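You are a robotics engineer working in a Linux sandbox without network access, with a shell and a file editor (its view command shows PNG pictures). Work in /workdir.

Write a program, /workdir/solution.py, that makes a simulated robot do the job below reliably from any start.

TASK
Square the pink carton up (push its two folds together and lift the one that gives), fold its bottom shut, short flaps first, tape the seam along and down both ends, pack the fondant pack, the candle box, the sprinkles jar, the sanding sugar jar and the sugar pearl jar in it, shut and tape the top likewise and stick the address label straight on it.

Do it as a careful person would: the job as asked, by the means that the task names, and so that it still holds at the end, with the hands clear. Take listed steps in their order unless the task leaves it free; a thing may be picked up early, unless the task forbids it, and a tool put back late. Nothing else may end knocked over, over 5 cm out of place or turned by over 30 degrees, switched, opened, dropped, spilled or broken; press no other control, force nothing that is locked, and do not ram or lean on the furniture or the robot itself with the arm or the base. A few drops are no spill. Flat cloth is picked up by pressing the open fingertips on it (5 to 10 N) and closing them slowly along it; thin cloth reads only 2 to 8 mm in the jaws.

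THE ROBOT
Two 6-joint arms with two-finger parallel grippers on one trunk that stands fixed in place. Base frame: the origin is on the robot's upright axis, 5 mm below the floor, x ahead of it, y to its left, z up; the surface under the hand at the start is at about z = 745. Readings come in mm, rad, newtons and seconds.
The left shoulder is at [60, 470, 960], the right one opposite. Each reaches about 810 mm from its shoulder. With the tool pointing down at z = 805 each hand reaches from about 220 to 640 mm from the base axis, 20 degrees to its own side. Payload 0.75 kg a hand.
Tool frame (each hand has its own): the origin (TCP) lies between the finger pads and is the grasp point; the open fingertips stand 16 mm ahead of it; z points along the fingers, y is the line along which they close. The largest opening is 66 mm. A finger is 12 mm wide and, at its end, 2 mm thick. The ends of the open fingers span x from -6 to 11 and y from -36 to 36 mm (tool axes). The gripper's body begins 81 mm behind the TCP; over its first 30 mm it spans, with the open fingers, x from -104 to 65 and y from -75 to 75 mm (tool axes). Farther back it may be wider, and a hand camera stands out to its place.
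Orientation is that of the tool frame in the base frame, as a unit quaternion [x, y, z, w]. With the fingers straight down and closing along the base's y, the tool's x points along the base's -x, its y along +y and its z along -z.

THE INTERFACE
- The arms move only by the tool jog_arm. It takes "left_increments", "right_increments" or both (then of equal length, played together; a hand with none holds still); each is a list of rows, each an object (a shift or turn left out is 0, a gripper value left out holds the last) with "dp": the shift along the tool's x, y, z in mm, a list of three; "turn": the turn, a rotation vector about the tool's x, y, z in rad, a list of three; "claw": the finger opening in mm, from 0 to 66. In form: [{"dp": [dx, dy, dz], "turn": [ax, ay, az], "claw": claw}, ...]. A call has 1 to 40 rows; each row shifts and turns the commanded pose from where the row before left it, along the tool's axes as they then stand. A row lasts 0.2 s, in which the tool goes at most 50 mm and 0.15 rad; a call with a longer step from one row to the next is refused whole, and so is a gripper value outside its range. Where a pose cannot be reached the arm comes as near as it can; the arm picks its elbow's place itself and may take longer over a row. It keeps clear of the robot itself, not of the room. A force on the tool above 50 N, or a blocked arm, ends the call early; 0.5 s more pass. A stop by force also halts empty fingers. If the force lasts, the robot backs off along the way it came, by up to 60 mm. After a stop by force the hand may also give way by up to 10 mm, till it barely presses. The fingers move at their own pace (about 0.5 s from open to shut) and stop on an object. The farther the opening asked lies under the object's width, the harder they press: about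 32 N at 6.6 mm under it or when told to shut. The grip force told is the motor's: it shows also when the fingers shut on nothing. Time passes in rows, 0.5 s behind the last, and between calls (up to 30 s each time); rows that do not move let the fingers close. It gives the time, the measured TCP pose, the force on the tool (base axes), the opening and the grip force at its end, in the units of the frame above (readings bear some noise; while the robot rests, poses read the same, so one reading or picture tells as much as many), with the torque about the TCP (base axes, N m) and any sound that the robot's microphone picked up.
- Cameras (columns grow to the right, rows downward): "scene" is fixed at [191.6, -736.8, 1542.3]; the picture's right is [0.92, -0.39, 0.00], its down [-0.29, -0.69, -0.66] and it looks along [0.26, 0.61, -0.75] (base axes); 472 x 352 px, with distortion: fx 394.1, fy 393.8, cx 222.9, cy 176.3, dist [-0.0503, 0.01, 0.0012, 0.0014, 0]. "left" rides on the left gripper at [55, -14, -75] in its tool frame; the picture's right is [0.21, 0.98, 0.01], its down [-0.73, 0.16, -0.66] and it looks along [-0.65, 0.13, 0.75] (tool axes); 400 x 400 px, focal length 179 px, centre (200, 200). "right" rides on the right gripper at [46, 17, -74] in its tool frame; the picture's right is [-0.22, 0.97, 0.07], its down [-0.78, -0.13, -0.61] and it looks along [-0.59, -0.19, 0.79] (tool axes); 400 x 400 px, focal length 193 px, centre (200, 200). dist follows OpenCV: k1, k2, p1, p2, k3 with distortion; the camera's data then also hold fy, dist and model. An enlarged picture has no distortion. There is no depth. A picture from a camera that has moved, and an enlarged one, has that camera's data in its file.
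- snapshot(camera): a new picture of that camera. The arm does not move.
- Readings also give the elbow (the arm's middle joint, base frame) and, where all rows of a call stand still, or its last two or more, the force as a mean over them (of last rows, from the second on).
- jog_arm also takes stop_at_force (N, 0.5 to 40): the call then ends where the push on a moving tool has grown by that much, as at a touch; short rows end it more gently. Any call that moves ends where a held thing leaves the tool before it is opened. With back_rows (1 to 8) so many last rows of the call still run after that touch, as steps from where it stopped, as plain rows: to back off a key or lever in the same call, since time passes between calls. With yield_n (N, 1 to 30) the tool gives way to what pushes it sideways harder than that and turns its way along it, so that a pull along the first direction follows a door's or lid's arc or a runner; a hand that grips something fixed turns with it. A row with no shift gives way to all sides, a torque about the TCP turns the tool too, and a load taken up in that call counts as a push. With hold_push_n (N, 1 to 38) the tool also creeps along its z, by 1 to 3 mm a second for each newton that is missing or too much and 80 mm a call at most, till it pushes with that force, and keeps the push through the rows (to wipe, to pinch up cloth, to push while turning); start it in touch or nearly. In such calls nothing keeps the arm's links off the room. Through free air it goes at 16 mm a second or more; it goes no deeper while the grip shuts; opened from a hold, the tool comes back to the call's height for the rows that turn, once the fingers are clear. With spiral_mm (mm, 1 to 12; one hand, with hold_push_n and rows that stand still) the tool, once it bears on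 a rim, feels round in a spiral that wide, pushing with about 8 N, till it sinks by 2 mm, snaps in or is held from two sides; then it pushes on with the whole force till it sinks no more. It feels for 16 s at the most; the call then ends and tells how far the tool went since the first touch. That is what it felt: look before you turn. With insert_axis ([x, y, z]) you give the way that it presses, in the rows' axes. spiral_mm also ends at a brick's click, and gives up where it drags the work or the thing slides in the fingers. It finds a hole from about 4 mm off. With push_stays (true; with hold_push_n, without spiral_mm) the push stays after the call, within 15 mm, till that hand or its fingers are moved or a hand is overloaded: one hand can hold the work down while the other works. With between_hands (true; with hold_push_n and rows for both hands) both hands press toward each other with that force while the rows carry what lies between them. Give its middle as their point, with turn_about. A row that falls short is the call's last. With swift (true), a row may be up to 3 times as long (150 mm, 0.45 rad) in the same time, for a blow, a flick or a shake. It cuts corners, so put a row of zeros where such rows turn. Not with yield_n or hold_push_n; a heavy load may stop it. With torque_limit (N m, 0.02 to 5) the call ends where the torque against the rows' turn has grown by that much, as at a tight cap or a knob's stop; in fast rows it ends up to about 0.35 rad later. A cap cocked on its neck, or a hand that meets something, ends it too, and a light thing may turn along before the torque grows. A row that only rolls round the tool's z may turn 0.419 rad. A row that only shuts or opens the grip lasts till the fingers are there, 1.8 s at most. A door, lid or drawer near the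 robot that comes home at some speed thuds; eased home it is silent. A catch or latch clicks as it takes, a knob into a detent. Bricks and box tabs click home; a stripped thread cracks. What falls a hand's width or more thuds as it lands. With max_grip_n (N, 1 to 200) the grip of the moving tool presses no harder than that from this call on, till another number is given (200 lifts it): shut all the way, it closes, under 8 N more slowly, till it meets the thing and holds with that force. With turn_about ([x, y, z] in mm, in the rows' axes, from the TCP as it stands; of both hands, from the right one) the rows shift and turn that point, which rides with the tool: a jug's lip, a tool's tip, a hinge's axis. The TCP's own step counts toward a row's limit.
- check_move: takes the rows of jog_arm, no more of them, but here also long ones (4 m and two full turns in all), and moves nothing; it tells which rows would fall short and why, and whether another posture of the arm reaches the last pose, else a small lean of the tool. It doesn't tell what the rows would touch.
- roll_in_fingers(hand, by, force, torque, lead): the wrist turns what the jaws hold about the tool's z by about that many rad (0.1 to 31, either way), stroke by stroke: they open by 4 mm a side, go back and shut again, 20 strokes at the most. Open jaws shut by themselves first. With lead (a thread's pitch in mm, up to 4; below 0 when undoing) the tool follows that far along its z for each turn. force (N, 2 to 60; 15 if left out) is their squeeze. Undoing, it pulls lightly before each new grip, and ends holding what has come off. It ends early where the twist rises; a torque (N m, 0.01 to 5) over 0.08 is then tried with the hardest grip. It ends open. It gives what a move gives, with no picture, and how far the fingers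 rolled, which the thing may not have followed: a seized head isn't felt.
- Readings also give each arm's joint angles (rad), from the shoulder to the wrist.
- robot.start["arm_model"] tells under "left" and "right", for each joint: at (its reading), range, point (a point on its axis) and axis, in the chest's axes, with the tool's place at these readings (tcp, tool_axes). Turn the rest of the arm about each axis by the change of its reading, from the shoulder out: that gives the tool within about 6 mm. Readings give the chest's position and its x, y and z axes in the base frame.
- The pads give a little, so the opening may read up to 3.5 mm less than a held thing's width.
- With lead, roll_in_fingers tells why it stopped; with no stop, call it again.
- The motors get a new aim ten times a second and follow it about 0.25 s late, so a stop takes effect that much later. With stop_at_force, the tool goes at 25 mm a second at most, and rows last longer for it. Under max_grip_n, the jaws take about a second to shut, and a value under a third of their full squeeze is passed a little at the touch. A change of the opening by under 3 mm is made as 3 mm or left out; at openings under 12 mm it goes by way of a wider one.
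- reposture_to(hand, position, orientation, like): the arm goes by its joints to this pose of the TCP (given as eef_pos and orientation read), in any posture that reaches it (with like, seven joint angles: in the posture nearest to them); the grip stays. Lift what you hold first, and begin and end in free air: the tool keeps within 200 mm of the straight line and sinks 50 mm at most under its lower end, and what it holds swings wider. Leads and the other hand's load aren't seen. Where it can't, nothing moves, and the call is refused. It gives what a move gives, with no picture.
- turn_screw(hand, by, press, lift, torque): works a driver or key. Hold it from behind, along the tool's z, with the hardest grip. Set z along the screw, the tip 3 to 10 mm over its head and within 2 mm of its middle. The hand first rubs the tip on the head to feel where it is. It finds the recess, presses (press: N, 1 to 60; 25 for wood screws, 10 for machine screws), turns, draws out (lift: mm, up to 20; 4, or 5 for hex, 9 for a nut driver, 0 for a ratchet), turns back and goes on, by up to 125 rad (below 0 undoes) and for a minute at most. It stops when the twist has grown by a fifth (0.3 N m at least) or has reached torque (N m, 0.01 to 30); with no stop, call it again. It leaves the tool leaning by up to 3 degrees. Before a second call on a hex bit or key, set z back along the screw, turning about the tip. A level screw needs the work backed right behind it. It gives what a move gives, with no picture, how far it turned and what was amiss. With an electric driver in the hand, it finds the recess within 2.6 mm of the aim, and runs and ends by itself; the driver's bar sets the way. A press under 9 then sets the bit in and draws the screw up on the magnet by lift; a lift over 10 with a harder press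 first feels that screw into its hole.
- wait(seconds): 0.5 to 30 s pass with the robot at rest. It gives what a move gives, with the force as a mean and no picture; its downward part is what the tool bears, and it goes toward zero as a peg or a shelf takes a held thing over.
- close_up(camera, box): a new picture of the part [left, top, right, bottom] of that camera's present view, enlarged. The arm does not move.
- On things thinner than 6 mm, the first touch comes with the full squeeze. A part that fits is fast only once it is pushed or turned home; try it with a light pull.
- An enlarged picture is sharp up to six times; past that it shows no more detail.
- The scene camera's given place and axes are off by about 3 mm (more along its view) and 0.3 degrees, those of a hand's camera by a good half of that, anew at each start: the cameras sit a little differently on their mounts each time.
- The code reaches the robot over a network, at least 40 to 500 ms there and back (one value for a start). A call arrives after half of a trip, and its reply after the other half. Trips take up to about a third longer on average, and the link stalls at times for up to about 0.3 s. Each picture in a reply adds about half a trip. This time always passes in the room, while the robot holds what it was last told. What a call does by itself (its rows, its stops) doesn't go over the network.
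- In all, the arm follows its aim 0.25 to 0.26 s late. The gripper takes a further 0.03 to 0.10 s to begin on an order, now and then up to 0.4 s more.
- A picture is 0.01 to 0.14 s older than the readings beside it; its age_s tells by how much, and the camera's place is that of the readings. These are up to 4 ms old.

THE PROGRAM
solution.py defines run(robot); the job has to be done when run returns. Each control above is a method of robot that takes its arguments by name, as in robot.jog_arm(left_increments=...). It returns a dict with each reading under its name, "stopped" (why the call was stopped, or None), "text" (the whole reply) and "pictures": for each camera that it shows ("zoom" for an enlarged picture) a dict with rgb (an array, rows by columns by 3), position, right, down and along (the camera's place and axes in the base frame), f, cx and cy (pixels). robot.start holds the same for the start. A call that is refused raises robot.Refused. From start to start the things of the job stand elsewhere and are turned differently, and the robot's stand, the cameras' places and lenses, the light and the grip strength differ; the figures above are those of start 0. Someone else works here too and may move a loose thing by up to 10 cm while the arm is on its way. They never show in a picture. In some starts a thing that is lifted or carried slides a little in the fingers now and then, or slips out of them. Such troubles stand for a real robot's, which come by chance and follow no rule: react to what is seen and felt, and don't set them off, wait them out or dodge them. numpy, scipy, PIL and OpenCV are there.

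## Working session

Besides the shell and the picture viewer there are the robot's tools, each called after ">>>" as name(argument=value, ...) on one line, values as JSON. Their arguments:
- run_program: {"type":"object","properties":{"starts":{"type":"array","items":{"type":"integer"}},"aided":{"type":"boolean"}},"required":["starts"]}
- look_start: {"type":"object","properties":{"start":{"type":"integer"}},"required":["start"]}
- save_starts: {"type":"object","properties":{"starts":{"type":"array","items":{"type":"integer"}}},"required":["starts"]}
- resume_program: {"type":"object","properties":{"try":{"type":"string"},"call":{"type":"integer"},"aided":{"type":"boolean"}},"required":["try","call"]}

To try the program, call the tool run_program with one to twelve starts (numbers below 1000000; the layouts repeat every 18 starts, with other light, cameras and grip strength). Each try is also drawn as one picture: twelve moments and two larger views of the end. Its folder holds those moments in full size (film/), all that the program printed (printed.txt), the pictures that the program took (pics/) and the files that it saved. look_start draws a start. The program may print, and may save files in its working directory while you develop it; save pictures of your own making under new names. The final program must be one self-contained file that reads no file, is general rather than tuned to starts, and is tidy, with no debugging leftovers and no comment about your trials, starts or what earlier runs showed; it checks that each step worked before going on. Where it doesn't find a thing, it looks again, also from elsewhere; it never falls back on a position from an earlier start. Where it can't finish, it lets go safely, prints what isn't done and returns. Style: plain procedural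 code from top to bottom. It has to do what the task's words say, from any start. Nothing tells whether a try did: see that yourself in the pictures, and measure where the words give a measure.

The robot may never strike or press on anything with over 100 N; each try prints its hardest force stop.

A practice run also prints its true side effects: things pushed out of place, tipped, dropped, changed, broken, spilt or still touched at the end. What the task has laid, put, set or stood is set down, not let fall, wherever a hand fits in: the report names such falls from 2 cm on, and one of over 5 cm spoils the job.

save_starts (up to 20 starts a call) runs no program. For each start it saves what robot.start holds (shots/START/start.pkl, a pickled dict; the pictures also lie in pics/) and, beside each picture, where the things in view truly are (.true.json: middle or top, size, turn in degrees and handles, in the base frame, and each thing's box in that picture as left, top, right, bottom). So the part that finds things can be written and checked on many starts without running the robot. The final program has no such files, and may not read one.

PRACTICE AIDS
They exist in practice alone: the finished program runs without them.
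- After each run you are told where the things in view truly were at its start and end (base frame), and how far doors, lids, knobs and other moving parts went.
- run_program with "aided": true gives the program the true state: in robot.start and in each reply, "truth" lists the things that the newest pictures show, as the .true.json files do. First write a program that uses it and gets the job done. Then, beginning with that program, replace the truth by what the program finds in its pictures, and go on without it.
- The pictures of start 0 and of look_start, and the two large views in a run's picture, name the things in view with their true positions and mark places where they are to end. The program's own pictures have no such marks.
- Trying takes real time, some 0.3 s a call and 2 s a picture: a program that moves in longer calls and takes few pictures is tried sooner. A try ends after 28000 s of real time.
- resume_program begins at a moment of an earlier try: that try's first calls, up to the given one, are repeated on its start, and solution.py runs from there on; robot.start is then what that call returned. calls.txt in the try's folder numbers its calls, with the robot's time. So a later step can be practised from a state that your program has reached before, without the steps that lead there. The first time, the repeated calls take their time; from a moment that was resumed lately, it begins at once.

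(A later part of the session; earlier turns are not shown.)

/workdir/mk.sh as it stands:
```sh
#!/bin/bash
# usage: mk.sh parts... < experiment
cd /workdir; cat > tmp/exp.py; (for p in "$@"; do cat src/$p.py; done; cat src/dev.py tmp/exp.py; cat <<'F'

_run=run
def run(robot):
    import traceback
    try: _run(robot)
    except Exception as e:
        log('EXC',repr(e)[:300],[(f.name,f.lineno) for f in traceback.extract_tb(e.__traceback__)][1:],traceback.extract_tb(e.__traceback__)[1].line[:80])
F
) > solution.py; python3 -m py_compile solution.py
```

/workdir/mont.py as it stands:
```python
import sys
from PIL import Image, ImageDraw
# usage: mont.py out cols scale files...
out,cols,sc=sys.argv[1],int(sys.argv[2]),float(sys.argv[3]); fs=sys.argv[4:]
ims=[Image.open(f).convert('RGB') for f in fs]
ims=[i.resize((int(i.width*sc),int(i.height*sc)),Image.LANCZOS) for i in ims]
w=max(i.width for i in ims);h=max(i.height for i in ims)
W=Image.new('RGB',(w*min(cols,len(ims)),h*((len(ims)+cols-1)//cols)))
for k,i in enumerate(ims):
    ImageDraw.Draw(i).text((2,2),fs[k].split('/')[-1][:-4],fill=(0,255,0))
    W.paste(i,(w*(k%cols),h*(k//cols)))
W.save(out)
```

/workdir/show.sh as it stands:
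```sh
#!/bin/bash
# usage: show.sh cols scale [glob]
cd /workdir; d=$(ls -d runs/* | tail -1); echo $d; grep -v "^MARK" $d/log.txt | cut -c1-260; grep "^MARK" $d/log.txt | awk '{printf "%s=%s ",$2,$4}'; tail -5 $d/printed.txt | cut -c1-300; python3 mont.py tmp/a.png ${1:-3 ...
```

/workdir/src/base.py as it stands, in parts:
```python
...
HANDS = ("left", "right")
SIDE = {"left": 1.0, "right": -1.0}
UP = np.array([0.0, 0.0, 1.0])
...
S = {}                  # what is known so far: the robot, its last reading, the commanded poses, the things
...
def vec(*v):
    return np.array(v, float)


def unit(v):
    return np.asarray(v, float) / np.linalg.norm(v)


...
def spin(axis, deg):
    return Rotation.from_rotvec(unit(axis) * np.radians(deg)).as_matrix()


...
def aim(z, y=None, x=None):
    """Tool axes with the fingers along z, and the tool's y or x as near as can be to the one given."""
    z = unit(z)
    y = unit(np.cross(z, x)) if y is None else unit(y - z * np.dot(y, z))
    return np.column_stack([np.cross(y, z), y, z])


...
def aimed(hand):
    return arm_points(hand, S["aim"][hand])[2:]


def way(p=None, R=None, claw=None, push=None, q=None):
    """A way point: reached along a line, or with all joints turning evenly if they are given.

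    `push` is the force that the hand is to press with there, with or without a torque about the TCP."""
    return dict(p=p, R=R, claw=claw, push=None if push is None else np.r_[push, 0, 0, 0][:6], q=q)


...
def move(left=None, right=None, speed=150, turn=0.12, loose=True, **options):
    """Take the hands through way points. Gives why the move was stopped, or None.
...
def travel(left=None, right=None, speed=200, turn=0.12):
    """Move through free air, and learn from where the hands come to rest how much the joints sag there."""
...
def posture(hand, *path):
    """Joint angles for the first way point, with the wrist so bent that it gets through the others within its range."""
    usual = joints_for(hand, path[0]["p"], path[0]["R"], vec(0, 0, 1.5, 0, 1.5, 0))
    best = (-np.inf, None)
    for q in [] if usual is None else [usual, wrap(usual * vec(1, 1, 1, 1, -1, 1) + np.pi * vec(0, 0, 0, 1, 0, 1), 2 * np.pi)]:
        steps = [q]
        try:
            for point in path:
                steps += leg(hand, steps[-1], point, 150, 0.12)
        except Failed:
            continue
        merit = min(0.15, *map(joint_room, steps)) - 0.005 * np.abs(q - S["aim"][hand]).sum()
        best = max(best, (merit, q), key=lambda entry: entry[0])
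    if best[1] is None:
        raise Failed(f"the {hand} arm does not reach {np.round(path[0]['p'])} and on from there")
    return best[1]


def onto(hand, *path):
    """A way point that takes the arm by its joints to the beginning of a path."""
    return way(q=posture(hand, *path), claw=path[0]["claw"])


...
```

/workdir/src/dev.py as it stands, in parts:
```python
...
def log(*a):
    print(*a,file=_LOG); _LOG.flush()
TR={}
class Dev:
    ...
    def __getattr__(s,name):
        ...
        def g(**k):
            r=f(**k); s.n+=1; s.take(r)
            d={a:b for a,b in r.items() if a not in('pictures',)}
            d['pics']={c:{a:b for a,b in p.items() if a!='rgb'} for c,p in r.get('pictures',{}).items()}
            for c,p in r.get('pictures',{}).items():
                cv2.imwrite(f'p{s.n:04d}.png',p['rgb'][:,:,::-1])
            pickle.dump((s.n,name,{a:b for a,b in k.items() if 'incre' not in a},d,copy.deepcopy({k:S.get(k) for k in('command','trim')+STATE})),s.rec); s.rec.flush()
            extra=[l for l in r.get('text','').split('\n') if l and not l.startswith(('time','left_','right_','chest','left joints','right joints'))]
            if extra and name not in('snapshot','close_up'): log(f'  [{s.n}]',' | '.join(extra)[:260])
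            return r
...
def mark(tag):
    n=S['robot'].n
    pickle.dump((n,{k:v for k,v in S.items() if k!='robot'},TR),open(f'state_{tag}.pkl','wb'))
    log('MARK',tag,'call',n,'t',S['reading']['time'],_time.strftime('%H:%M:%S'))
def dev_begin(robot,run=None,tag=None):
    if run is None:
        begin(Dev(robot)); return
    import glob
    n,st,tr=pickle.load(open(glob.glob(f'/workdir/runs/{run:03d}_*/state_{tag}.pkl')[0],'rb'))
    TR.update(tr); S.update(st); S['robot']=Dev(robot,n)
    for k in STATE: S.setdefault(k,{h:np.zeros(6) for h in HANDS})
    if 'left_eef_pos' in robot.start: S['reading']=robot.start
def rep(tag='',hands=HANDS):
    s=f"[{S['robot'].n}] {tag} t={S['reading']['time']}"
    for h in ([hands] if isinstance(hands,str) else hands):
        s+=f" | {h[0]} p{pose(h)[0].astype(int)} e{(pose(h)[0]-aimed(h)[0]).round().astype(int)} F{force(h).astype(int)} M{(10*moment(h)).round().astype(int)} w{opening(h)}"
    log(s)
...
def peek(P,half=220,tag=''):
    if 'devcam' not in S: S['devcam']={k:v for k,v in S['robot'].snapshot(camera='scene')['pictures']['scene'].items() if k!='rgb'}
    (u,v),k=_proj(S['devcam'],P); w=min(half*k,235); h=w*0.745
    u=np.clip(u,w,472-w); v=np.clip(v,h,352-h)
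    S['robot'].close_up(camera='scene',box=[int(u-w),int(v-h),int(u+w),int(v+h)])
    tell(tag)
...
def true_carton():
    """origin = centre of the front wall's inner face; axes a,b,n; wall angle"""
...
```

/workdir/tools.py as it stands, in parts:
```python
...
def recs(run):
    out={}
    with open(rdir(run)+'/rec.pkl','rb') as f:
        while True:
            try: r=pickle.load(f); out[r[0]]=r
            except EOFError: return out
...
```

>>> resume_program(try="027_start6", call=83, aided=true)

```text
start 6: the program ran to its end; ended at 178 s after 20 calls; force stops 0; side effects: none; picture: runs/032_start6/film.png
truly, at the start (base frame, mm): pink carton middle [432.0, -75.0, 740.0], turned -91.0 degrees; fondant pack middle [306.0, 216.0, 754.0], turned 5.0 degrees; pink carton inside top [387.0, -74.0, 817.0], turned -91.0 degrees; candle box middle [445.0, 245.0, 751.0], turned 86.0 degrees; sprinkles jar middle [333.0, 128.0, 772.0], turned -109.0 degrees; sanding sugar jar middle [458.0, 92.0, 772.0], turned 113.0 degrees; sugar pearl jar middle [368.0, 320.0, 772.0], turned 46.0 degrees; address label middle [582.0, 206.0, 813.0], turned -80.0 degrees; pink carton left bottom flap middle [348.0, -38.0, 747.0], turned to 0.0 degrees (shut 90.0, open 0.0); pink carton front bottom flap middle [343.0, -73.0, 740.0], turned to 0.0 degrees (shut 90.0, open 0.0); pink carton back bottom flap middle [339.0, -223.0, 749.0], turned to 0.0 degrees (shut 90.0, open 0.0); pink carton left wall middle [433.0, -40.0, 747.0], turned to 2.0 degrees (shut 90.0, open 0.0); pink carton back wall middle [428.0, -225.0, 749.0], turned to 178.0 degrees (shut 90.0, open 0.0); pink carton left top flap middle [518.0, -42.0, 747.0], turned to 0.0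 degrees (shut 90.0, open 0.0); pink carton front top flap middle [521.0, -78.0, 740.0], turned to 0.0 degrees (shut 90.0, open 0.0); label feeder middle [608.0, 210.0, 776.0], turned -80.0 degrees
truly, at the end (base frame, mm): pink carton middle [245.0, -92.0, 860.0], turned -56.0 degrees; fondant pack middle [306.0, 216.0, 754.0], turned 5.0 degrees; pink carton inside top [308.0, -50.0, 907.0], turned -56.0 degrees; candle box middle [445.0, 245.0, 751.0], turned 86.0 degrees; sprinkles jar middle [292.0, 340.0, 772.0], turned -108.0 degrees; sanding sugar jar middle [462.0, 351.0, 772.0], turned 113.0 degrees; sugar pearl jar middle [368.0, 320.0, 772.0], turned 46.0 degrees; address label middle [582.0, 206.0, 813.0], turned -80.0 degrees; pink carton front bottom flap middle [247.0, -90.0, 949.0], turned to 7.4 degrees (shut 90.0, open 0.0); pink carton right bottom flap middle [350.0, -112.0, 913.0], turned to 84.8 degrees (shut 90.0, open 0.0); pink carton back bottom flap middle [362.0, -18.0, 951.0], turned to 19.6 degrees (shut 90.0, open 0.0); pink carton right wall middle [372.0, -144.0, 863.0], turned to 88.8 degrees (shut 90.0, open 0.0); pink carton left bottom flap middle [267.0, 10.0, 917.0], turned to 78.5 degrees (shut 90.0, open 0.0); pink carton back wall middle [375.0, -9.0, 865.0], turned to 91.2 degrees (shut 90.0, open 0.0); pink carton left wall middle [248.0, 43.0, 862.0], turned to 88.8 degrees (shut 90.0, open 0.0); pink carton right top flap middle [374.0, -143.0, 778.0], turned to -0.5 degrees (shut 90.0, open 0.0)
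truly, parts that move: pink carton left bottom flap turns from 90 (shut) to 0 (open) degrees: 0 at the start, 0 to 100 on the way, 78.5 at the end; pink carton front bottom flap turns from 90 (shut) to 0 (open) degrees: 0 at the start, -1.5 to 21.2 on the way, 7.4 at the end; pink carton back bottom flap turns from 90 (shut) to 0 (open) degrees: 0 at the start, -1.2 to 48.9 on the way, 19.6 at the end; pink carton left wall turns from 90 (shut) to 0 (open) degrees: 2 at the start, 2 to 88.8 on the way, 88.8 at the end; pink carton back wall turns from 90 (shut) to 0 (open) degrees: 178 at the start, 91.2 to 178 on the way, 91.2 at the end; pink carton left top flap turns from 90 (shut) to 0 (open) degrees: 0 at the start, -0.2 to 38.1 on the way, 38.1 at the end; pink carton front top flap turns from 90 (shut) to 0 (open) degrees: 0 at the start, 0 to 0 on the way, 0 at the end; pink carton right bottom flap turns from 90 (shut) to 0 (open) degrees: 60.2 at the start, 60.2 to 99.6 on the way, 84.8 at the end
```

```bash
cd /workdir && ./show.sh 4 0.9
```

```text
runs/032_start6
[87]  t=146.6 | l p[449  95 919] e[2 0 4] F[1 0 5] M[-1  2 -1] w40.0 | r p[403 -70 918] e[-2  2  3] F[1 1 6] M[0 1 0] w0.0
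[88]  t=150.1 | l p[434  96 933] e[4 4 1] F[ 8 -5 -5] M[-2  3  0] w6.3 | r p[403 -71 916] e[-2  2  2] F[1 0 5] M[1 1 0] w0.0
[89]  TRUE bbf=28 fbf=-0 lbf=87 rbf=100 rtf=0 bw=93 lw=87 rw=87 carton:[333 -30 865] y-67 t87 inside:[401   0 913] y-67 tNone
{'left': array([ 0.7,  0.3,  2.1, -0.4, -0.4, -0.6]), 'right': array([ 0.6,  0.5,  1.7,  1.2,  1. , -1.9])}
[90]  t=151.9 | l p[433  94 934] e[3 2 2] F[ 6 -5 -3] M[0 3 0] w6.2 | r p[ 421 -134  994] e[ 3 -3 -1] F[ 0  0 -5] M[ 1 -2 -1] w0.0
[91]  TRUE bbf=28 fbf=-0 lbf=86 rbf=88 ltf=-0 bw=92 lw=88 rw=88 carton:[331 -30 865] y-67 t86 inside:[399  -2 914] y-67 tNone
[92]  t=156.1 | l p[329  53 927] e[-9 -3 -5] F[-6 15  4] M[ -3   3 -10] w4.1 | r p[ 434 -147  997] e[ 17 -16   3] F[ 7 -2 -3] M[0 1 2] w0.0
[93]  TRUE bbf=42 fbf=1 lbf=89 rbf=88 ltf=-0 bw=93 lw=87 rw=87 carton:[ 335 -102  866] y-27 t88 inside:[369 -35 913] y-27 tNone
{'left': array([ 1.4,  0.6,  1.6,  1.9, -1.3, -1.9]), 'right': array([ 0.4,  0.3,  1.6,  1. ,  1.2, -1.8])}
  [95] stops so far: 1 | stopped in row 11 (right hand): the arm was blocked; the commanded pose is now the measured one
[95]  t=162.1 | l p[337  70 921] e[0 0 0] F[0 4 3] M[-5 11 -2] w6.7 | r p[ 382 -133  981] e[0 0 0] F[4 3 3] M[0 0 0] w0.0
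[96]  TRUE bbf=49 fbf=21 lbf=92 rbf=89 ltf=38 bw=93 lw=87 rw=87 carton:[298 -73 849] y-47 t82 inside:[345 -22 905] y-47 tNone
  [97] stops so far: 1
[97]  t=165.5 | l p[ 269   19 1041] e[-6 -2 -1] F[ 0  0 -5] M[-1  1 -1] w29.7 | r p[ 380 -134  980] e[-2 -1 -1] F[3 3 0] M[ 1 -1 -1] w0.0
[98]  TRUE bbf=20 fbf=7 lbf=78 rbf=85 rtf=-0 bw=91 lw=89 rw=89 carton:[263 -94 861] y-49 t88 inside:[320 -45 907] y-49 tNone
  [99] stops so far: 1
  [100] stops so far: 1
[100]  t=174.8 | l p[380  -5 902] e[ -8   1 -28] F[ 2 -2  3] M[0 2 0] w0.0 | r p[ 380 -134  980] e[-2 -1 -1] F[3 3 1] M[ 0 -1 -1] w0.0
[101]  TRUE bbf=20 fbf=7 lbf=78 rbf=85 btf=-1 bw=91 lw=89 rw=89 carton:[ 247 -109  861] y-55 t89 inside:[309 -65 907] y-55 tNone
  [102] stops so far: 1
[103]  TRUE bbf=20 fbf=7 lbf=78 rbf=85 rtf=-0 bw=91 lw=89 rw=89 carton:[245 -92 860] y-56 t88 inside:[308 -50 907] y-56 tNone
short=87 locked=89 turned=93 B=96 A=101 tent=103 
```

View /workdir/tmp/a.png

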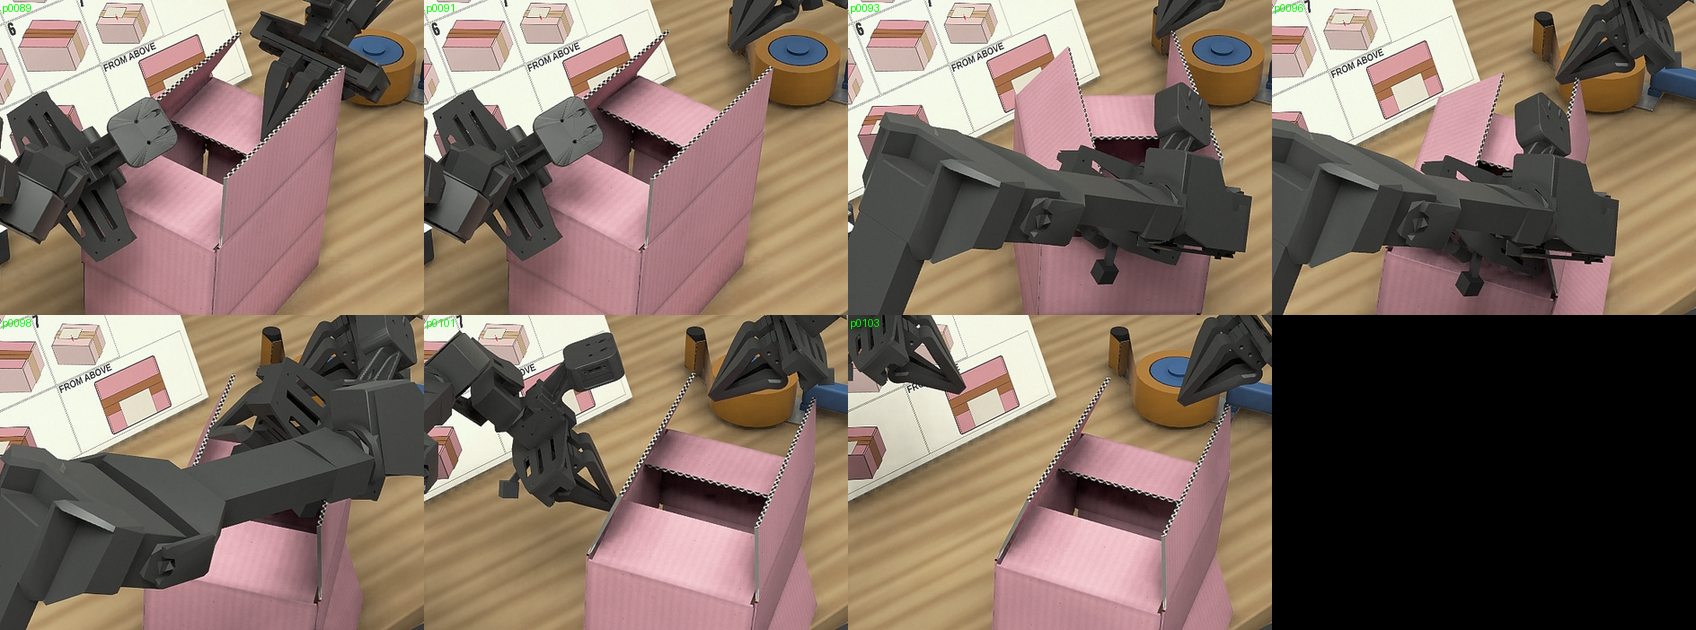

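```bash
cd /workdir && ./mk.sh base <<'E'
def run(robot):
    dev_begin(robot,32,'tent'); T=S['T']
    def frame():
        O,F,th=true_carton(); a=unit(F[:,0]*vec(1,1,0)); m=np.cross(UP,a)
        return O+F@vec(75*np.cos(np.radians(th)),-50.5,75),a,m
    C,a,m=frame(); log(C)
    def long(h,t,f=0):
        e=-SIDE[h]*m; R=aim(e-UP+(.7*a if h=='left' else 0),x=-UP); s,c=np.sin(np.radians(t)),np.cos(np.radians(t))
        return way(C+(55*s-5*c-76.5)*e+(55*c+5*s)*UP-16*R[:,2],R,0,push=f*(c*e-s*UP))
    w={h:[long(h,t,f) for t,f in ((-20,0),(10,0),(20,6),(30,8),(40,10),(50,12),(70,10),(90,12))] for h in HANDS}
    travel(right=way(aimed('right')[0]+vec(0,-60,80)))
    travel(**{h:[onto(h,dict(w[h][0],p=w[h][0]['p']+80*UP+20*m*SIDE[h]),*w[h]),w[h][0]] for h in HANDS})
    for i in range(2,8):
        move(**{h:w[h][i] for h in HANDS},speed=60); rep(); peek(C,200)
        if i>4 and TR['back bottom flap']['now']<35: break
    mark('A')
E
python3 dry.py 32 103
```

```text
dry ok
```

>>> resume_program(try="032_start6", call=103, aided=true)

```text
start 6: the program ran to its end; ended at 188 s after 10 calls; force stops 0; side effects: order carton back bottom is still touched; order carton front bottom is still touched; picture: runs/033_start6/film.png
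truly, at the start (base frame, mm): pink carton middle [432.0, -75.0, 740.0], turned -91.0 degrees; fondant pack middle [306.0, 216.0, 754.0], turned 5.0 degrees; pink carton inside top [387.0, -74.0, 817.0], turned -91.0 degrees; candle box middle [445.0, 245.0, 751.0], turned 86.0 degrees; sprinkles jar middle [333.0, 128.0, 772.0], turned -109.0 degrees; sanding sugar jar middle [458.0, 92.0, 772.0], turned 113.0 degrees; sugar pearl jar middle [368.0, 320.0, 772.0], turned 46.0 degrees; address label middle [582.0, 206.0, 813.0], turned -80.0 degrees; pink carton left bottom flap middle [348.0, -38.0, 747.0], turned to 0.0 degrees (shut 90.0, open 0.0); pink carton front bottom flap middle [343.0, -73.0, 740.0], turned to 0.0 degrees (shut 90.0, open 0.0); pink carton back bottom flap middle [339.0, -223.0, 749.0], turned to 0.0 degrees (shut 90.0, open 0.0); pink carton left wall middle [433.0, -40.0, 747.0], turned to 2.0 degrees (shut 90.0, open 0.0); pink carton back wall middle [428.0, -225.0, 749.0], turned to 178.0 degrees (shut 90.0, open 0.0); pink carton left top flap middle [518.0, -42.0, 747.0], turned to 0.0 degrees (shut 90.0, open 0.0); pink carton front top flap middle [521.0, -78.0, 740.0], turned to 0.0 degrees (shut 90.0, open 0.0); label feeder middle [608.0, 210.0, 776.0], turned -80.0 degrees
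truly, at the end (base frame, mm): pink carton middle [267.0, -77.0, 861.0], turned -58.0 degrees; fondant pack middle [306.0, 216.0, 754.0], turned 5.0 degrees; pink carton inside top [331.0, -37.0, 907.0], turned -58.0 degrees; candle box middle [445.0, 245.0, 751.0], turned 86.0 degrees; sprinkles jar middle [292.0, 340.0, 772.0], turned -108.0 degrees; sanding sugar jar middle [462.0, 351.0, 772.0], turned 113.0 degrees; sugar pearl jar middle [368.0, 320.0, 772.0], turned 46.0 degrees; address label middle [582.0, 206.0, 813.0], turned -80.0 degrees; pink carton front bottom flap middle [267.0, -77.0, 949.0], turned to 3.4 degrees (shut 90.0, open 0.0); pink carton back bottom flap middle [381.0, -13.0, 947.0], turned to 32.4 degrees (shut 90.0, open 0.0); pink carton left bottom flap middle [292.0, 23.0, 915.0], turned to 81.5 degrees (shut 90.0, open 0.0); pink carton back wall middle [400.0, -1.0, 865.0], turned to 92.3 degrees (shut 90.0, open 0.0); pink carton right bottom flap middle [373.0, -101.0, 911.0], turned to 88.1 degrees (shut 90.0, open 0.0); pink carton left wall middle [275.0, 56.0, 863.0], turned to 87.7 degrees (shut 90.0, open 0.0); pink carton right wall middle [393.0, -134.0, 863.0], turned to 87.7 degrees (shut 90.0, open 0.0); pink carton front top flap middle [257.0, -83.0, 774.0], turned to -22.3 degrees (shut 90.0, open 0.0)
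truly, parts that move: pink carton left bottom flap turns from 90 (shut) to 0 (open) degrees: 0 at the start, 0 to 100 on the way, 81.5 at the end; pink carton front bottom flap turns from 90 (shut) to 0 (open) degrees: 0 at the start, -1.5 to 21.2 on the way, 3.4 at the end; pink carton back bottom flap turns from 90 (shut) to 0 (open) degrees: 0 at the start, -1.2 to 48.9 on the way, 32.4 at the end; pink carton left wall turns from 90 (shut) to 0 (open) degrees: 2 at the start, 2 to 88.8 on the way, 87.7 at the end; pink carton back wall turns from 90 (shut) to 0 (open) degrees: 178 at the start, 91.1 to 178 on the way, 92.3 at the end; pink carton left top flap turns from 90 (shut) to 0 (open) degrees: 0 at the start, -0.2 to 38.1 on the way, 38.1 at the end; pink carton front top flap turns from 90 (shut) to 0 (open) degrees: 0 at the start, -22.4 to 0 on the way, -22.3 at the end; pink carton right bottom flap turns from 90 (shut) to 0 (open) degrees: 60.2 at the start, 60.2 to 99.6 on the way, 88.1 at the end
```

```bash
cd /workdir && ./show.sh 3 0.8
```

```text
runs/033_start6
[308.5 -51.4 913.1]
  [104] stops so far: 1
  [105] stops so far: 1
  [106] stops so far: 1
[106]  t=183.6 | l p[364  -5 980] e[-1  0  4] F[17 -3  3] M[ 0  0 -1] w0.0 | r p[241 -89 973] e[-6  3 -4] F[-12 -14   0] M[-2  0 -2] w0.0
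[107]  TRUE bbf=20 fbf=9 lbf=79 rbf=85 ftf=-22 bw=91 lw=89 rw=89 carton:[254 -94 861] y-55 t88 inside:[315 -50 907] y-55 tNone
  [108] stops so far: 1
[108]  t=184.8 | l p[367  -3 979] e[11  7  7] F[21  0  5] M[-1  2  0] w0.0 | r p[243 -83 965] e[-11   4  -9] F[-16 -18   1] M[-3  0 -3] w0.0
[109]  TRUE bbf=22 fbf=10 lbf=79 rbf=85 ftf=-22 bw=91 lw=89 rw=89 carton:[257 -90 861] y-56 t88 inside:[319 -47 907] y-56 tNone
  [110] stops so far: 1
[110]  t=186.0 | l p[370  -3 977] e[20 12  8] F[20  4  8] M[0 1 1] w0.0 | r p[246 -77 956] e[-15   5 -13] F[-19 -18   1] M[-3  1 -2] w0.0
[111]  TRUE bbf=29 fbf=6 lbf=80 rbf=88 ftf=-22 bw=92 lw=88 rw=88 carton:[262 -80 860] y-58 t88 inside:[326 -40 907] y-58 tNone
  [112] stops so far: 2 | stopped in row 1 (left hand): the arm was blocked (hand on something outside); the commanded pose is now the measured one
[112]  t=187.5 | l p[372  -2 974] e[0 0 0] F[-2  3  0] M[-1 -2  0] w0.0 | r p[249 -75 943] e[0 0 0] F[ 0  5 -4] M[1 0 0] w0.0
[113]  TRUE bbf=32 fbf=3 lbf=82 rbf=88 ftf=-22 bw=92 lw=88 rw=88 carton:[267 -77 861] y-58 t88 inside:[331 -37 907] y-58 tNone
A=113 
```

View /workdir/tmp/a.png

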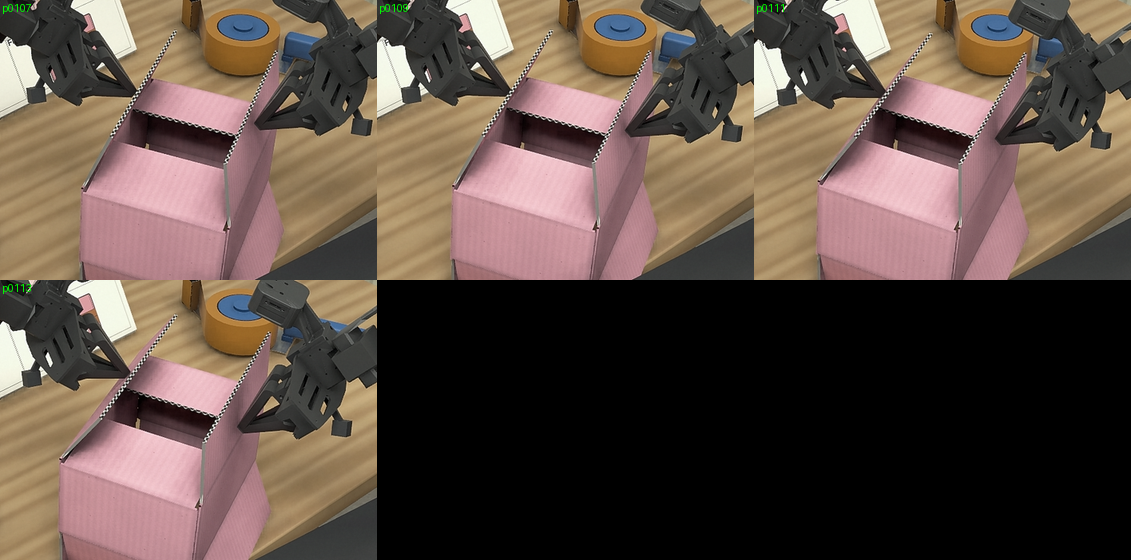

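```bash
cd /workdir && sed -i "s/'left joints','right joints'))/'left joints','right joints','stops so far'))/" src/dev.py && cat >> src/dev.py <<'E'
def frame(end=-1):
    """middle of the long flaps' hinges at the upper end, seam direction (pointing right or ahead), and the direction across"""
    O,F,th=true_carton(); a=unit(F[:,0]*vec(1,1,0)); a*=np.sign(a@vec(1,-1,0))
    return O+F@vec(75*np.cos(np.radians(th)),50.5*np.sign(F[2,1]),75*np.sin(np.radians(th))),a,np.cross(UP,a)
E
./mk.sh base <<'E'
def run(robot):
    dev_begin(robot,27,'out175'); T=S['T']
    travel(**{h:way(aimed(h)[0]+vec(-20,100*SIDE[h],50)) for h in HANDS})
    C,a,m=frame()
    def tip(h,r,z,roll,claw,f=0):
        e=SIDE[h]*a; R=aim(e*np.cos(np.radians(27))-np.sin(np.radians(27))*UP,x=-UP); s=np.sign(R[:,1]@-m); R=spin(R[:,2],SIDE[h]*roll)@R
        return way(C+(r-110)*e+30*m+z*UP-R@vec(0,s*(claw/2+1),16),R,claw,push=-f*UP)
    arc=lambda h,t,f:tip(h,48*np.sin(np.radians(t))-3*np.cos(np.radians(t)),48*np.cos(np.radians(t))+3*np.sin(np.radians(t)),20,66,f)
    w={h:[arc(h,*t) for t in ((-30,0),(20,0),(50,2),(75,4),(100,9))] for h in HANDS}
    lock={h:[tip(h,*k) for k in ((47,-7,50,66,10),(47,-9,75,58,11),(47,-10,90,48,12),(36,-8,90,30,11),(22,-5,90,14,11),(22,0,90,40,0),(-30,15,90,40,0))] for h in HANDS}
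    travel(**{h:onto(h,dict(w[h][0],p=w[h][0]['p']+20*UP),*w[h],*lock[h]) for h in HANDS}); travel(**{h:w[h][0] for h in HANDS})
    move(**w,speed=60); rep(); peek(C,200); mark('short')
    for i in (0,1,2,3,4):
        move(**{h:lock[h][i] for h in HANDS},speed=40); rep(); peek(C,200)
    move(**{h:lock[h][5:] for h in HANDS},speed=60); rep(); peek(C,200)
    mark('locked')
E
python3 dry.py 27 83
```

```text
dry ok
```

>>> resume_program(try="027_start6", call=83, aided=true)

```text
start 6: the program ran to its end; ended at 140 s after 2 calls; force stops 0; side effects: none; picture: runs/034_start6/film.png
truly, at the start (base frame, mm): pink carton middle [432.0, -75.0, 740.0], turned -91.0 degrees; fondant pack middle [306.0, 216.0, 754.0], turned 5.0 degrees; pink carton inside top [387.0, -74.0, 817.0], turned -91.0 degrees; candle box middle [445.0, 245.0, 751.0], turned 86.0 degrees; sprinkles jar middle [333.0, 128.0, 772.0], turned -109.0 degrees; sanding sugar jar middle [458.0, 92.0, 772.0], turned 113.0 degrees; sugar pearl jar middle [368.0, 320.0, 772.0], turned 46.0 degrees; address label middle [582.0, 206.0, 813.0], turned -80.0 degrees; pink carton left bottom flap middle [348.0, -38.0, 747.0], turned to 0.0 degrees (shut 90.0, open 0.0); pink carton front bottom flap middle [343.0, -73.0, 740.0], turned to 0.0 degrees (shut 90.0, open 0.0); pink carton back bottom flap middle [339.0, -223.0, 749.0], turned to 0.0 degrees (shut 90.0, open 0.0); pink carton left wall middle [433.0, -40.0, 747.0], turned to 2.0 degrees (shut 90.0, open 0.0); pink carton back wall middle [428.0, -225.0, 749.0], turned to 178.0 degrees (shut 90.0, open 0.0); pink carton left top flap middle [518.0, -42.0, 747.0], turned to 0.0 degrees (shut 90.0, open 0.0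); pink carton front top flap middle [521.0, -78.0, 740.0], turned to 0.0 degrees (shut 90.0, open 0.0); label feeder middle [608.0, 210.0, 776.0], turned -80.0 degrees
truly, at the end (base frame, mm): pink carton middle [313.0, -8.0, 865.0], turned -78.0 degrees; fondant pack middle [306.0, 216.0, 754.0], turned 5.0 degrees; pink carton inside top [388.0, 8.0, 909.0], turned -78.0 degrees; candle box middle [445.0, 245.0, 751.0], turned 86.0 degrees; sprinkles jar middle [292.0, 340.0, 772.0], turned -108.0 degrees; sanding sugar jar middle [462.0, 351.0, 772.0], turned 113.0 degrees; sugar pearl jar middle [368.0, 320.0, 772.0], turned 46.0 degrees; address label middle [582.0, 206.0, 813.0], turned -80.0 degrees; pink carton left bottom flap middle [372.0, 78.0, 925.0], turned to 70.0 degrees (shut 90.0, open 0.0); pink carton back bottom flap middle [465.0, 15.0, 954.0], turned to -0.7 degrees (shut 90.0, open 0.0); pink carton left wall middle [367.0, 113.0, 865.0], turned to 86.8 degrees (shut 90.0, open 0.0); label feeder middle [608.0, 210.0, 776.0], turned -80.0 degrees; pink carton back wall middle [465.0, 15.0, 865.0], turned to 93.2 degrees (shut 90.0, open 0.0); pink carton right bottom flap middle [406.0, -73.0, 930.0], turned to 60.2 degrees (shut 90.0, open 0.0); pink carton right wall middle [411.0, -106.0, 865.0], turned to 86.8 degrees (shut 90.0, open 0.0); pink carton left top flap middle [367.0, 113.0, 780.0], turned to -0.2 degrees (shut 90.0, open 0.0)
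truly, parts that move: pink carton left bottom flap turns from 90 (shut) to 0 (open) degrees: 0 at the start, 0 to 70 on the way, 70 at the end; pink carton front bottom flap turns from 90 (shut) to 0 (open) degrees: 0 at the start, -1.5 to 0 on the way, -1.5 at the end; pink carton back bottom flap turns from 90 (shut) to 0 (open) degrees: 0 at the start, -0.7 to 0 on the way, -0.7 at the end; pink carton left wall turns from 90 (shut) to 0 (open) degrees: 2 at the start, 2 to 86.8 on the way, 86.8 at the end; pink carton back wall turns from 90 (shut) to 0 (open) degrees: 178 at the start, 93.2 to 178 on the way, 93.2 at the end; pink carton left top flap turns from 90 (shut) to 0 (open) degrees: 0 at the start, -0.2 to 0 on the way, -0.2 at the end; pink carton front top flap turns from 90 (shut) to 0 (open) degrees: 0 at the start, 0 to 0 on the way, 0 at the end; pink carton right bottom flap turns from 90 (shut) to 0 (open) degrees: 60.2 at the start, 60.2 to 60.2 on the way, 60.2 at the end
```

```bash
cd /workdir && ./show.sh 4 0.85
```

```text
runs/034_start6
  [85] right hand out of reach, approached as far as the arm can: row 16 (row 16: the arm can't take that pose from this posture; short by 6.0 mm and 0.052 rad)
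EXC Failed('a hand was stopped on its way: out of reach') [('run', 432), ('travel', 279)] travel(**{h:onto(h,dict(w[h][0],p=w[h][0]['p']+20*UP),*w[h],*lock[h]) for h in HTraceback (most recent call last):
  File "/workdir/mont.py", line 5, in <module>
    ims=[Image.open(f).convert('RGB') for f in fs]
         ~~~~~~~~~~^^^
    fp = builtins.open(filename, "rb")
FileNotFoundError: [Errno 2] No such file or directory: 'runs/034_start6/p0*.png'
```

View /workdir/tmp/a.png

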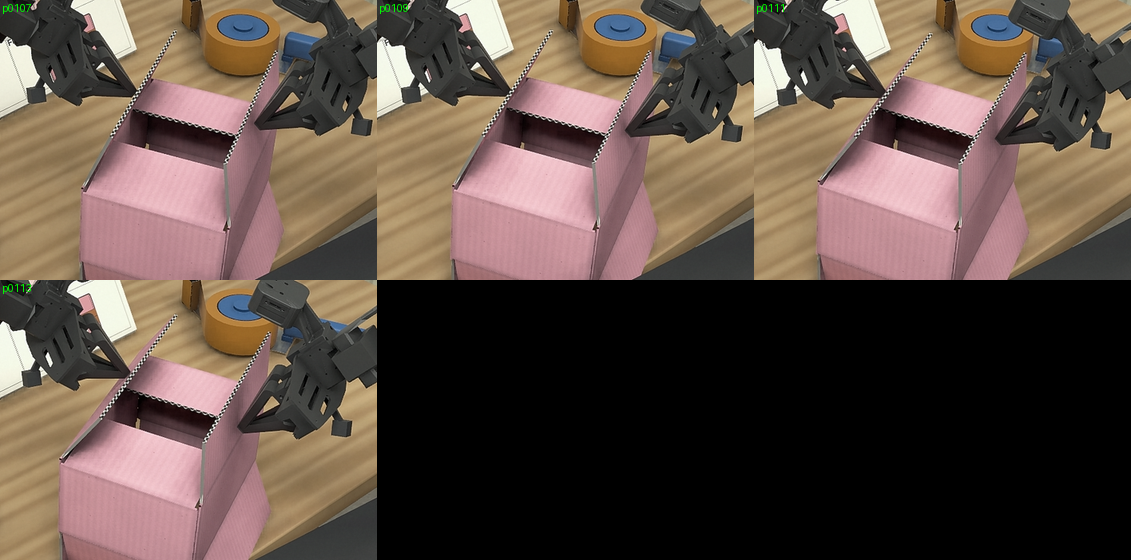

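```bash
cd /workdir && sed -i 's#python3 mont.py tmp/a.png\(.*\)$#python3 mont.py tmp/a.png\1 2>/dev/null || python3 -c "from PIL import Image; Image.new(\\"RGB\\",(8,8)).save(\\"tmp/a.png\\")"#' show.sh && tail -1 show.sh && python3 -c "
from tools import *
R=recs(34)
for n in R: print(n,R[n][3]['left_joint angles'],R[n][3]['right_joint angles'])
" && sed -i 's/    move(\*\*w,speed=60); rep()/    log(S["aim"]); move(**w,speed=60); log(S["aim"]); rep()/; s/    mark(.locked.)/    log(S["aim"]); mark("locked")/' tmp/exp.py && ./mk.sh base < <(cat tmp/exp.py > tmp/e2.py; cat tmp/e2.py); cat tmp/exp.py | wc -l; python3 dry.py 27 83 v | grep left
```

```text
cd /workdir; d=$(ls -d runs/* | tail -1); echo $d; grep -v "^MARK" $d/log.txt | cut -c1-260; grep "^MARK" $d/log.txt | awk '{printf "%s=%s ",$2,$4}'; tail -5 $d/printed.txt | cut -c1-300; python3 mont.py tmp/a.png ${1:-3} ${2:-1} $d/${3:-p0*.png} 2>/dev/null || python3 -c "from PIL import Image; Image.new(\"RGB\",(8,8)).save(\"tmp/a.png\")"
84 [0.503, -0.082, 0.0, 1.93, 0.627, 1.005, 1.895] [0.428, -0.042, 0.0, 1.888, 0.661, 1.105, 1.581]
85 [0.471, 0.017, 0.0, 1.984, -0.536, 0.164, 1.517] [0.407, 0.204, 0.0, 1.689, -0.162, 0.016, 0.892]
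0Traceback (most recent call last):
  File "/workdir/dry.py", line 29, in <module>
    g=runpy.run_path('/workdir/solution.py'); g['run'](Fake())
  File "<frozen runpy>", line 294, in run_path
  File "<frozen runpy>", line 98, in _run_module_code
  File "<frozen runpy>", line 88, in _run_code
  File "/workdir/solution.py", line 423, in <module>
    _run=run
         ^^^
NameError: name 'run' is not defined
```

```bash
cd /workdir && sed -i 's/merit = min(0.15, \*map(joint_room, steps)) - 0.005 \* np.abs(q - S\["aim"\]\[hand\]).sum()/merit = min(0.1, *map(joint_room, steps)) + 0.05 * (q[4] > 0)/' src/base.py && ./mk.sh base <<'E'
def run(robot):
    dev_begin(robot,27,'out175'); T=S['T']
    travel(**{h:way(aimed(h)[0]+vec(-20,100*SIDE[h],50)) for h in HANDS})
    C,a,m=frame()
    def tip(h,r,z,roll,claw,f=0):
        e=SIDE[h]*a; R=aim(e*np.cos(np.radians(27))-np.sin(np.radians(27))*UP,x=-UP); s=np.sign(R[:,1]@-m); R=spin(R[:,2],SIDE[h]*roll)@R
        return way(C+(r-110)*e+30*m+z*UP-R@vec(0,s*(claw/2+1),16),R,claw,push=-f*UP)
    arc=lambda h,t,f:tip(h,48*np.sin(np.radians(t))-3*np.cos(np.radians(t)),48*np.cos(np.radians(t))+3*np.sin(np.radians(t)),20,66,f)
    w={h:[arc(h,*t) for t in ((-30,0),(20,0),(50,2),(75,4),(100,9))] for h in HANDS}
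    lock={h:[tip(h,*k) for k in ((47,-7,50,66,10),(47,-9,75,58,11),(47,-10,90,48,12),(36,-8,90,30,11),(22,-5,90,14,11),(22,0,90,40,0),(-30,15,90,40,0))] for h in HANDS}
    travel(**{h:onto(h,dict(w[h][0],p=w[h][0]['p']+20*UP),*w[h],*lock[h]) for h in HANDS}); travel(**{h:w[h][0] for h in HANDS})
    log(S['aim']); move(**w,speed=60); rep(); peek(C,200); mark('short')
    for i in (0,1,2,3,4):
        move(**{h:lock[h][i] for h in HANDS},speed=40); rep(); peek(C,200)
    move(**{h:lock[h][5:] for h in HANDS},speed=60); rep(); peek(C,200)
    log(S['aim']); mark('locked')
E
python3 dry.py 27 83 v | grep "left\|EXC"
```

```text
{'left': array([ 0.4,  0.2,  2. , -1.6, -0.8,  0.8]), 'right': array([ 0.4,  0.6,  1.4, -2. , -1.3,  0.9])}
{'left': array([ 0.5,  0.2,  2.2, -1.5, -0.8, -0.6]), 'right': array([ 0.4,  0.5,  1.6, -1.9, -1.2, -0.4])}
```

```bash
cd /workdir && sed 's/s=np.sign(R\[:,1\]@-m); R=spin(R\[:,2\],SIDE\[h\]\*roll)/s=np.sign(R[:,1]@m); R=spin(R[:,2],-SIDE[h]*roll)/; s/e+30\*m+/e-30*m+/' tmp/exp.py > tmp/e2.py; ./mk.sh base < tmp/e2.py; python3 dry.py 27 83 v | grep "left\|EXC"
```

```text
{'left': array([ 0.7, -0.1,  2.4,  1.8,  0.6, -1.8]), 'right': array([ 0.4,  0.2,  2. ,  1.3,  1.1, -1.7])}
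{'left': array([ 0.6,  0. ,  2.3,  1.8,  0.7, -0.7]), 'right': array([ 0.4,  0.3,  1.9,  1.3,  1.2, -0.5])}
```

>>> resume_program(try="027_start6", call=83, aided=true)

```text
start 6: the program ran to its end; ended at 159 s after 17 calls; force stops 0; side effects: none; picture: runs/035_start6/film.png
truly, at the start (base frame, mm): pink carton middle [432.0, -75.0, 740.0], turned -91.0 degrees; fondant pack middle [306.0, 216.0, 754.0], turned 5.0 degrees; pink carton inside top [387.0, -74.0, 817.0], turned -91.0 degrees; candle box middle [445.0, 245.0, 751.0], turned 86.0 degrees; sprinkles jar middle [333.0, 128.0, 772.0], turned -109.0 degrees; sanding sugar jar middle [458.0, 92.0, 772.0], turned 113.0 degrees; sugar pearl jar middle [368.0, 320.0, 772.0], turned 46.0 degrees; address label middle [582.0, 206.0, 813.0], turned -80.0 degrees; pink carton left bottom flap middle [348.0, -38.0, 747.0], turned to 0.0 degrees (shut 90.0, open 0.0); pink carton front bottom flap middle [343.0, -73.0, 740.0], turned to 0.0 degrees (shut 90.0, open 0.0); pink carton back bottom flap middle [339.0, -223.0, 749.0], turned to 0.0 degrees (shut 90.0, open 0.0); pink carton left wall middle [433.0, -40.0, 747.0], turned to 2.0 degrees (shut 90.0, open 0.0); pink carton back wall middle [428.0, -225.0, 749.0], turned to 178.0 degrees (shut 90.0, open 0.0); pink carton left top flap middle [518.0, -42.0, 747.0], turned to 0.0 degrees (shut 90.0, open 0.0); pink carton front top flap middle [521.0, -78.0, 740.0], turned to 0.0 degrees (shut 90.0, open 0.0); label feeder middle [608.0, 210.0, 776.0], turned -80.0 degrees
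truly, at the end (base frame, mm): pink carton middle [331.0, -12.0, 865.0], turned -78.0 degrees; fondant pack middle [306.0, 216.0, 754.0], turned 5.0 degrees; pink carton inside top [407.0, 4.0, 909.0], turned -78.0 degrees; candle box middle [445.0, 245.0, 751.0], turned 86.0 degrees; sprinkles jar middle [292.0, 340.0, 772.0], turned -108.0 degrees; sanding sugar jar middle [462.0, 351.0, 772.0], turned 113.0 degrees; sugar pearl jar middle [368.0, 320.0, 772.0], turned 46.0 degrees; address label middle [582.0, 206.0, 813.0], turned -80.0 degrees; pink carton right bottom flap middle [424.0, -71.0, 917.0], turned to 81.5 degrees (shut 90.0, open 0.0); pink carton left bottom flap middle [391.0, 73.0, 913.0], turned to 88.4 degrees (shut 90.0, open 0.0); pink carton right wall middle [430.0, -109.0, 865.0], turned to 87.4 degrees (shut 90.0, open 0.0); pink carton left wall middle [384.0, 110.0, 865.0], turned to 87.4 degrees (shut 90.0, open 0.0); pink carton front bottom flap middle [352.0, -7.0, 947.0], turned to 34.0 degrees (shut 90.0, open 0.0); pink carton back bottom flap middle [484.0, 14.0, 954.0], turned to -0.9 degrees (shut 90.0, open 0.0); pink carton right top flap middle [430.0, -108.0, 780.0], turned to 0.3 degrees (shut 90.0, open 0.0); pink carton left top flap middle [384.0, 110.0, 780.0], turned to -0.1 degrees (shut 90.0, open 0.0)
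truly, parts that move: pink carton left bottom flap turns from 90 (shut) to 0 (open) degrees: 0 at the start, 0 to 100.6 on the way, 88.4 at the end; pink carton front bottom flap turns from 90 (shut) to 0 (open) degrees: 0 at the start, -1.5 to 65.7 on the way, 34 at the end; pink carton back bottom flap turns from 90 (shut) to 0 (open) degrees: 0 at the start, -0.9 to 0 on the way, -0.9 at the end; pink carton left wall turns from 90 (shut) to 0 (open) degrees: 2 at the start, 2 to 87.4 on the way, 87.4 at the end; pink carton back wall turns from 90 (shut) to 0 (open) degrees: 178 at the start, 92.6 to 178 on the way, 92.6 at the end; pink carton left top flap turns from 90 (shut) to 0 (open) degrees: 0 at the start, -0.2 to 0 on the way, -0.1 at the end; pink carton front top flap turns from 90 (shut) to 0 (open) degrees: 0 at the start, 0 to 0 on the way, 0 at the end; pink carton right bottom flap turns from 90 (shut) to 0 (open) degrees: 60.2 at the start, 60.2 to 100.8 on the way, 81.5 at the end
```

```bash
cd /workdir && ./show.sh 4 0.85
```

```text
runs/035_start6
{'left': array([ 0.7, -0.1,  2.4,  1.8,  0.6, -1.9]), 'right': array([ 0.4,  0.2,  2. ,  1.3,  1.1, -1.7])}
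[87]  t=146.2 | l p[320  64 928] e[6 4 1] F[-1  3 16] M[ 7 -4  3] w65.2 | r p[345 -80 925] e[ 3 -2 -2] F[ 2 -1 13] M[-3 -4 -1] w64.8
[88]  TRUE bbf=-1 fbf=-2 lbf=100 rbf=101 ltf=-0 rtf=0 lw=87 rw=87 carton:[314  -9 865] y-78 t90 inside:[390   7 909] y-78 tNone
[89]  t=148.2 | l p[331  58 942] e[6 2 4] F[-3  5  7] M[ 5 -6 -7] w65.7 | r p[358 -70 939] e[7 0 1] F[-2 -4 12] M[-4 -6  3] w64.5
[90]  TRUE bbf=-1 fbf=21 lbf=96 rbf=94 ltf=-0 bw=93 lw=87 rw=87 carton:[307 -11 865] y-78 t90 inside:[382   6 909] y-78 tNone
[91]  t=150.0 | l p[344  59 943] e[5 0 4] F[-5  3 14] M[ 8 -2 -4] w55.9 | r p[369 -65 940] e[5 1 1] F[-2 -2 12] M[-3 -3  2] w56.1
[92]  TRUE bbf=-1 fbf=41 lbf=93 rbf=93 ltf=-0 bw=93 lw=87 rw=87 carton:[310  -9 865] y-79 t90 inside:[386   6 909] y-79 tNone
[93]  t=151.6 | l p[350  60 936] e[ 4 -1  1] F[-4  2 14] M[ 6  1 -2] w45.2 | r p[375 -65 933] e[ 3  2 -2] F[-3 -3 13] M[-5  0  2] w46.1
[94]  TRUE bbf=-1 fbf=58 lbf=94 rbf=94 ltf=-0 bw=93 lw=87 rw=87 carton:[308  -9 865] y-79 t90 inside:[383   5 909] y-79 tNone
[95]  t=153.8 | l p[339  70 931] e[-4 -6  2] F[  7 -17   2] M[-12  -6   1] w33.7 | r p[360 -67 927] e[-15  14  -1] F[ 1 11 10] M[4 1 1] w29.5
[96]  TRUE bbf=-1 fbf=66 lbf=94 rbf=94 rtf=0 bw=93 lw=87 rw=87 carton:[296   0 865] y-79 t90 inside:[372  14 909] y-79 tNone
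[97]  t=155.9 | l p[326  75 931] e[-13 -19   7] F[ 11 -33   0] M[-14  -6   2] w31.6 | r p[345 -66 929] e[-34  33   5] F[ 0 27  4] M[10 -1 -2] w22.5
[98]  TRUE bbf=-1 fbf=66 lbf=93 rbf=87 rtf=0 bw=93 lw=87 rw=87 carton:[283   5 865] y-80 t90 inside:[359  18 910] y-80 tNone
[99]  t=158.3 | l p[331 140 960] e[0 1 4] F[ 6 -6 -3] M[ 1 -1  1] w39.6 | r p[ 387 -144  954] e[-1  0 -2] F[ 8  5 -3] M[ 0  1 -2] w40.5
[100]  TRUE bbf=-1 fbf=34 lbf=88 rbf=82 ltf=-0 rtf=0 lw=87 rw=87 carton:[331 -12 865] y-78 t90 inside:[407   4 909] y-78 tNone
{'left': array([ 0.6,  0. ,  2.3,  1.8,  0.7, -0.7]), 'right': array([ 0.4,  0.3,  1.9,  1.3,  1.2, -0.5])}
short=88 locked=100 
```

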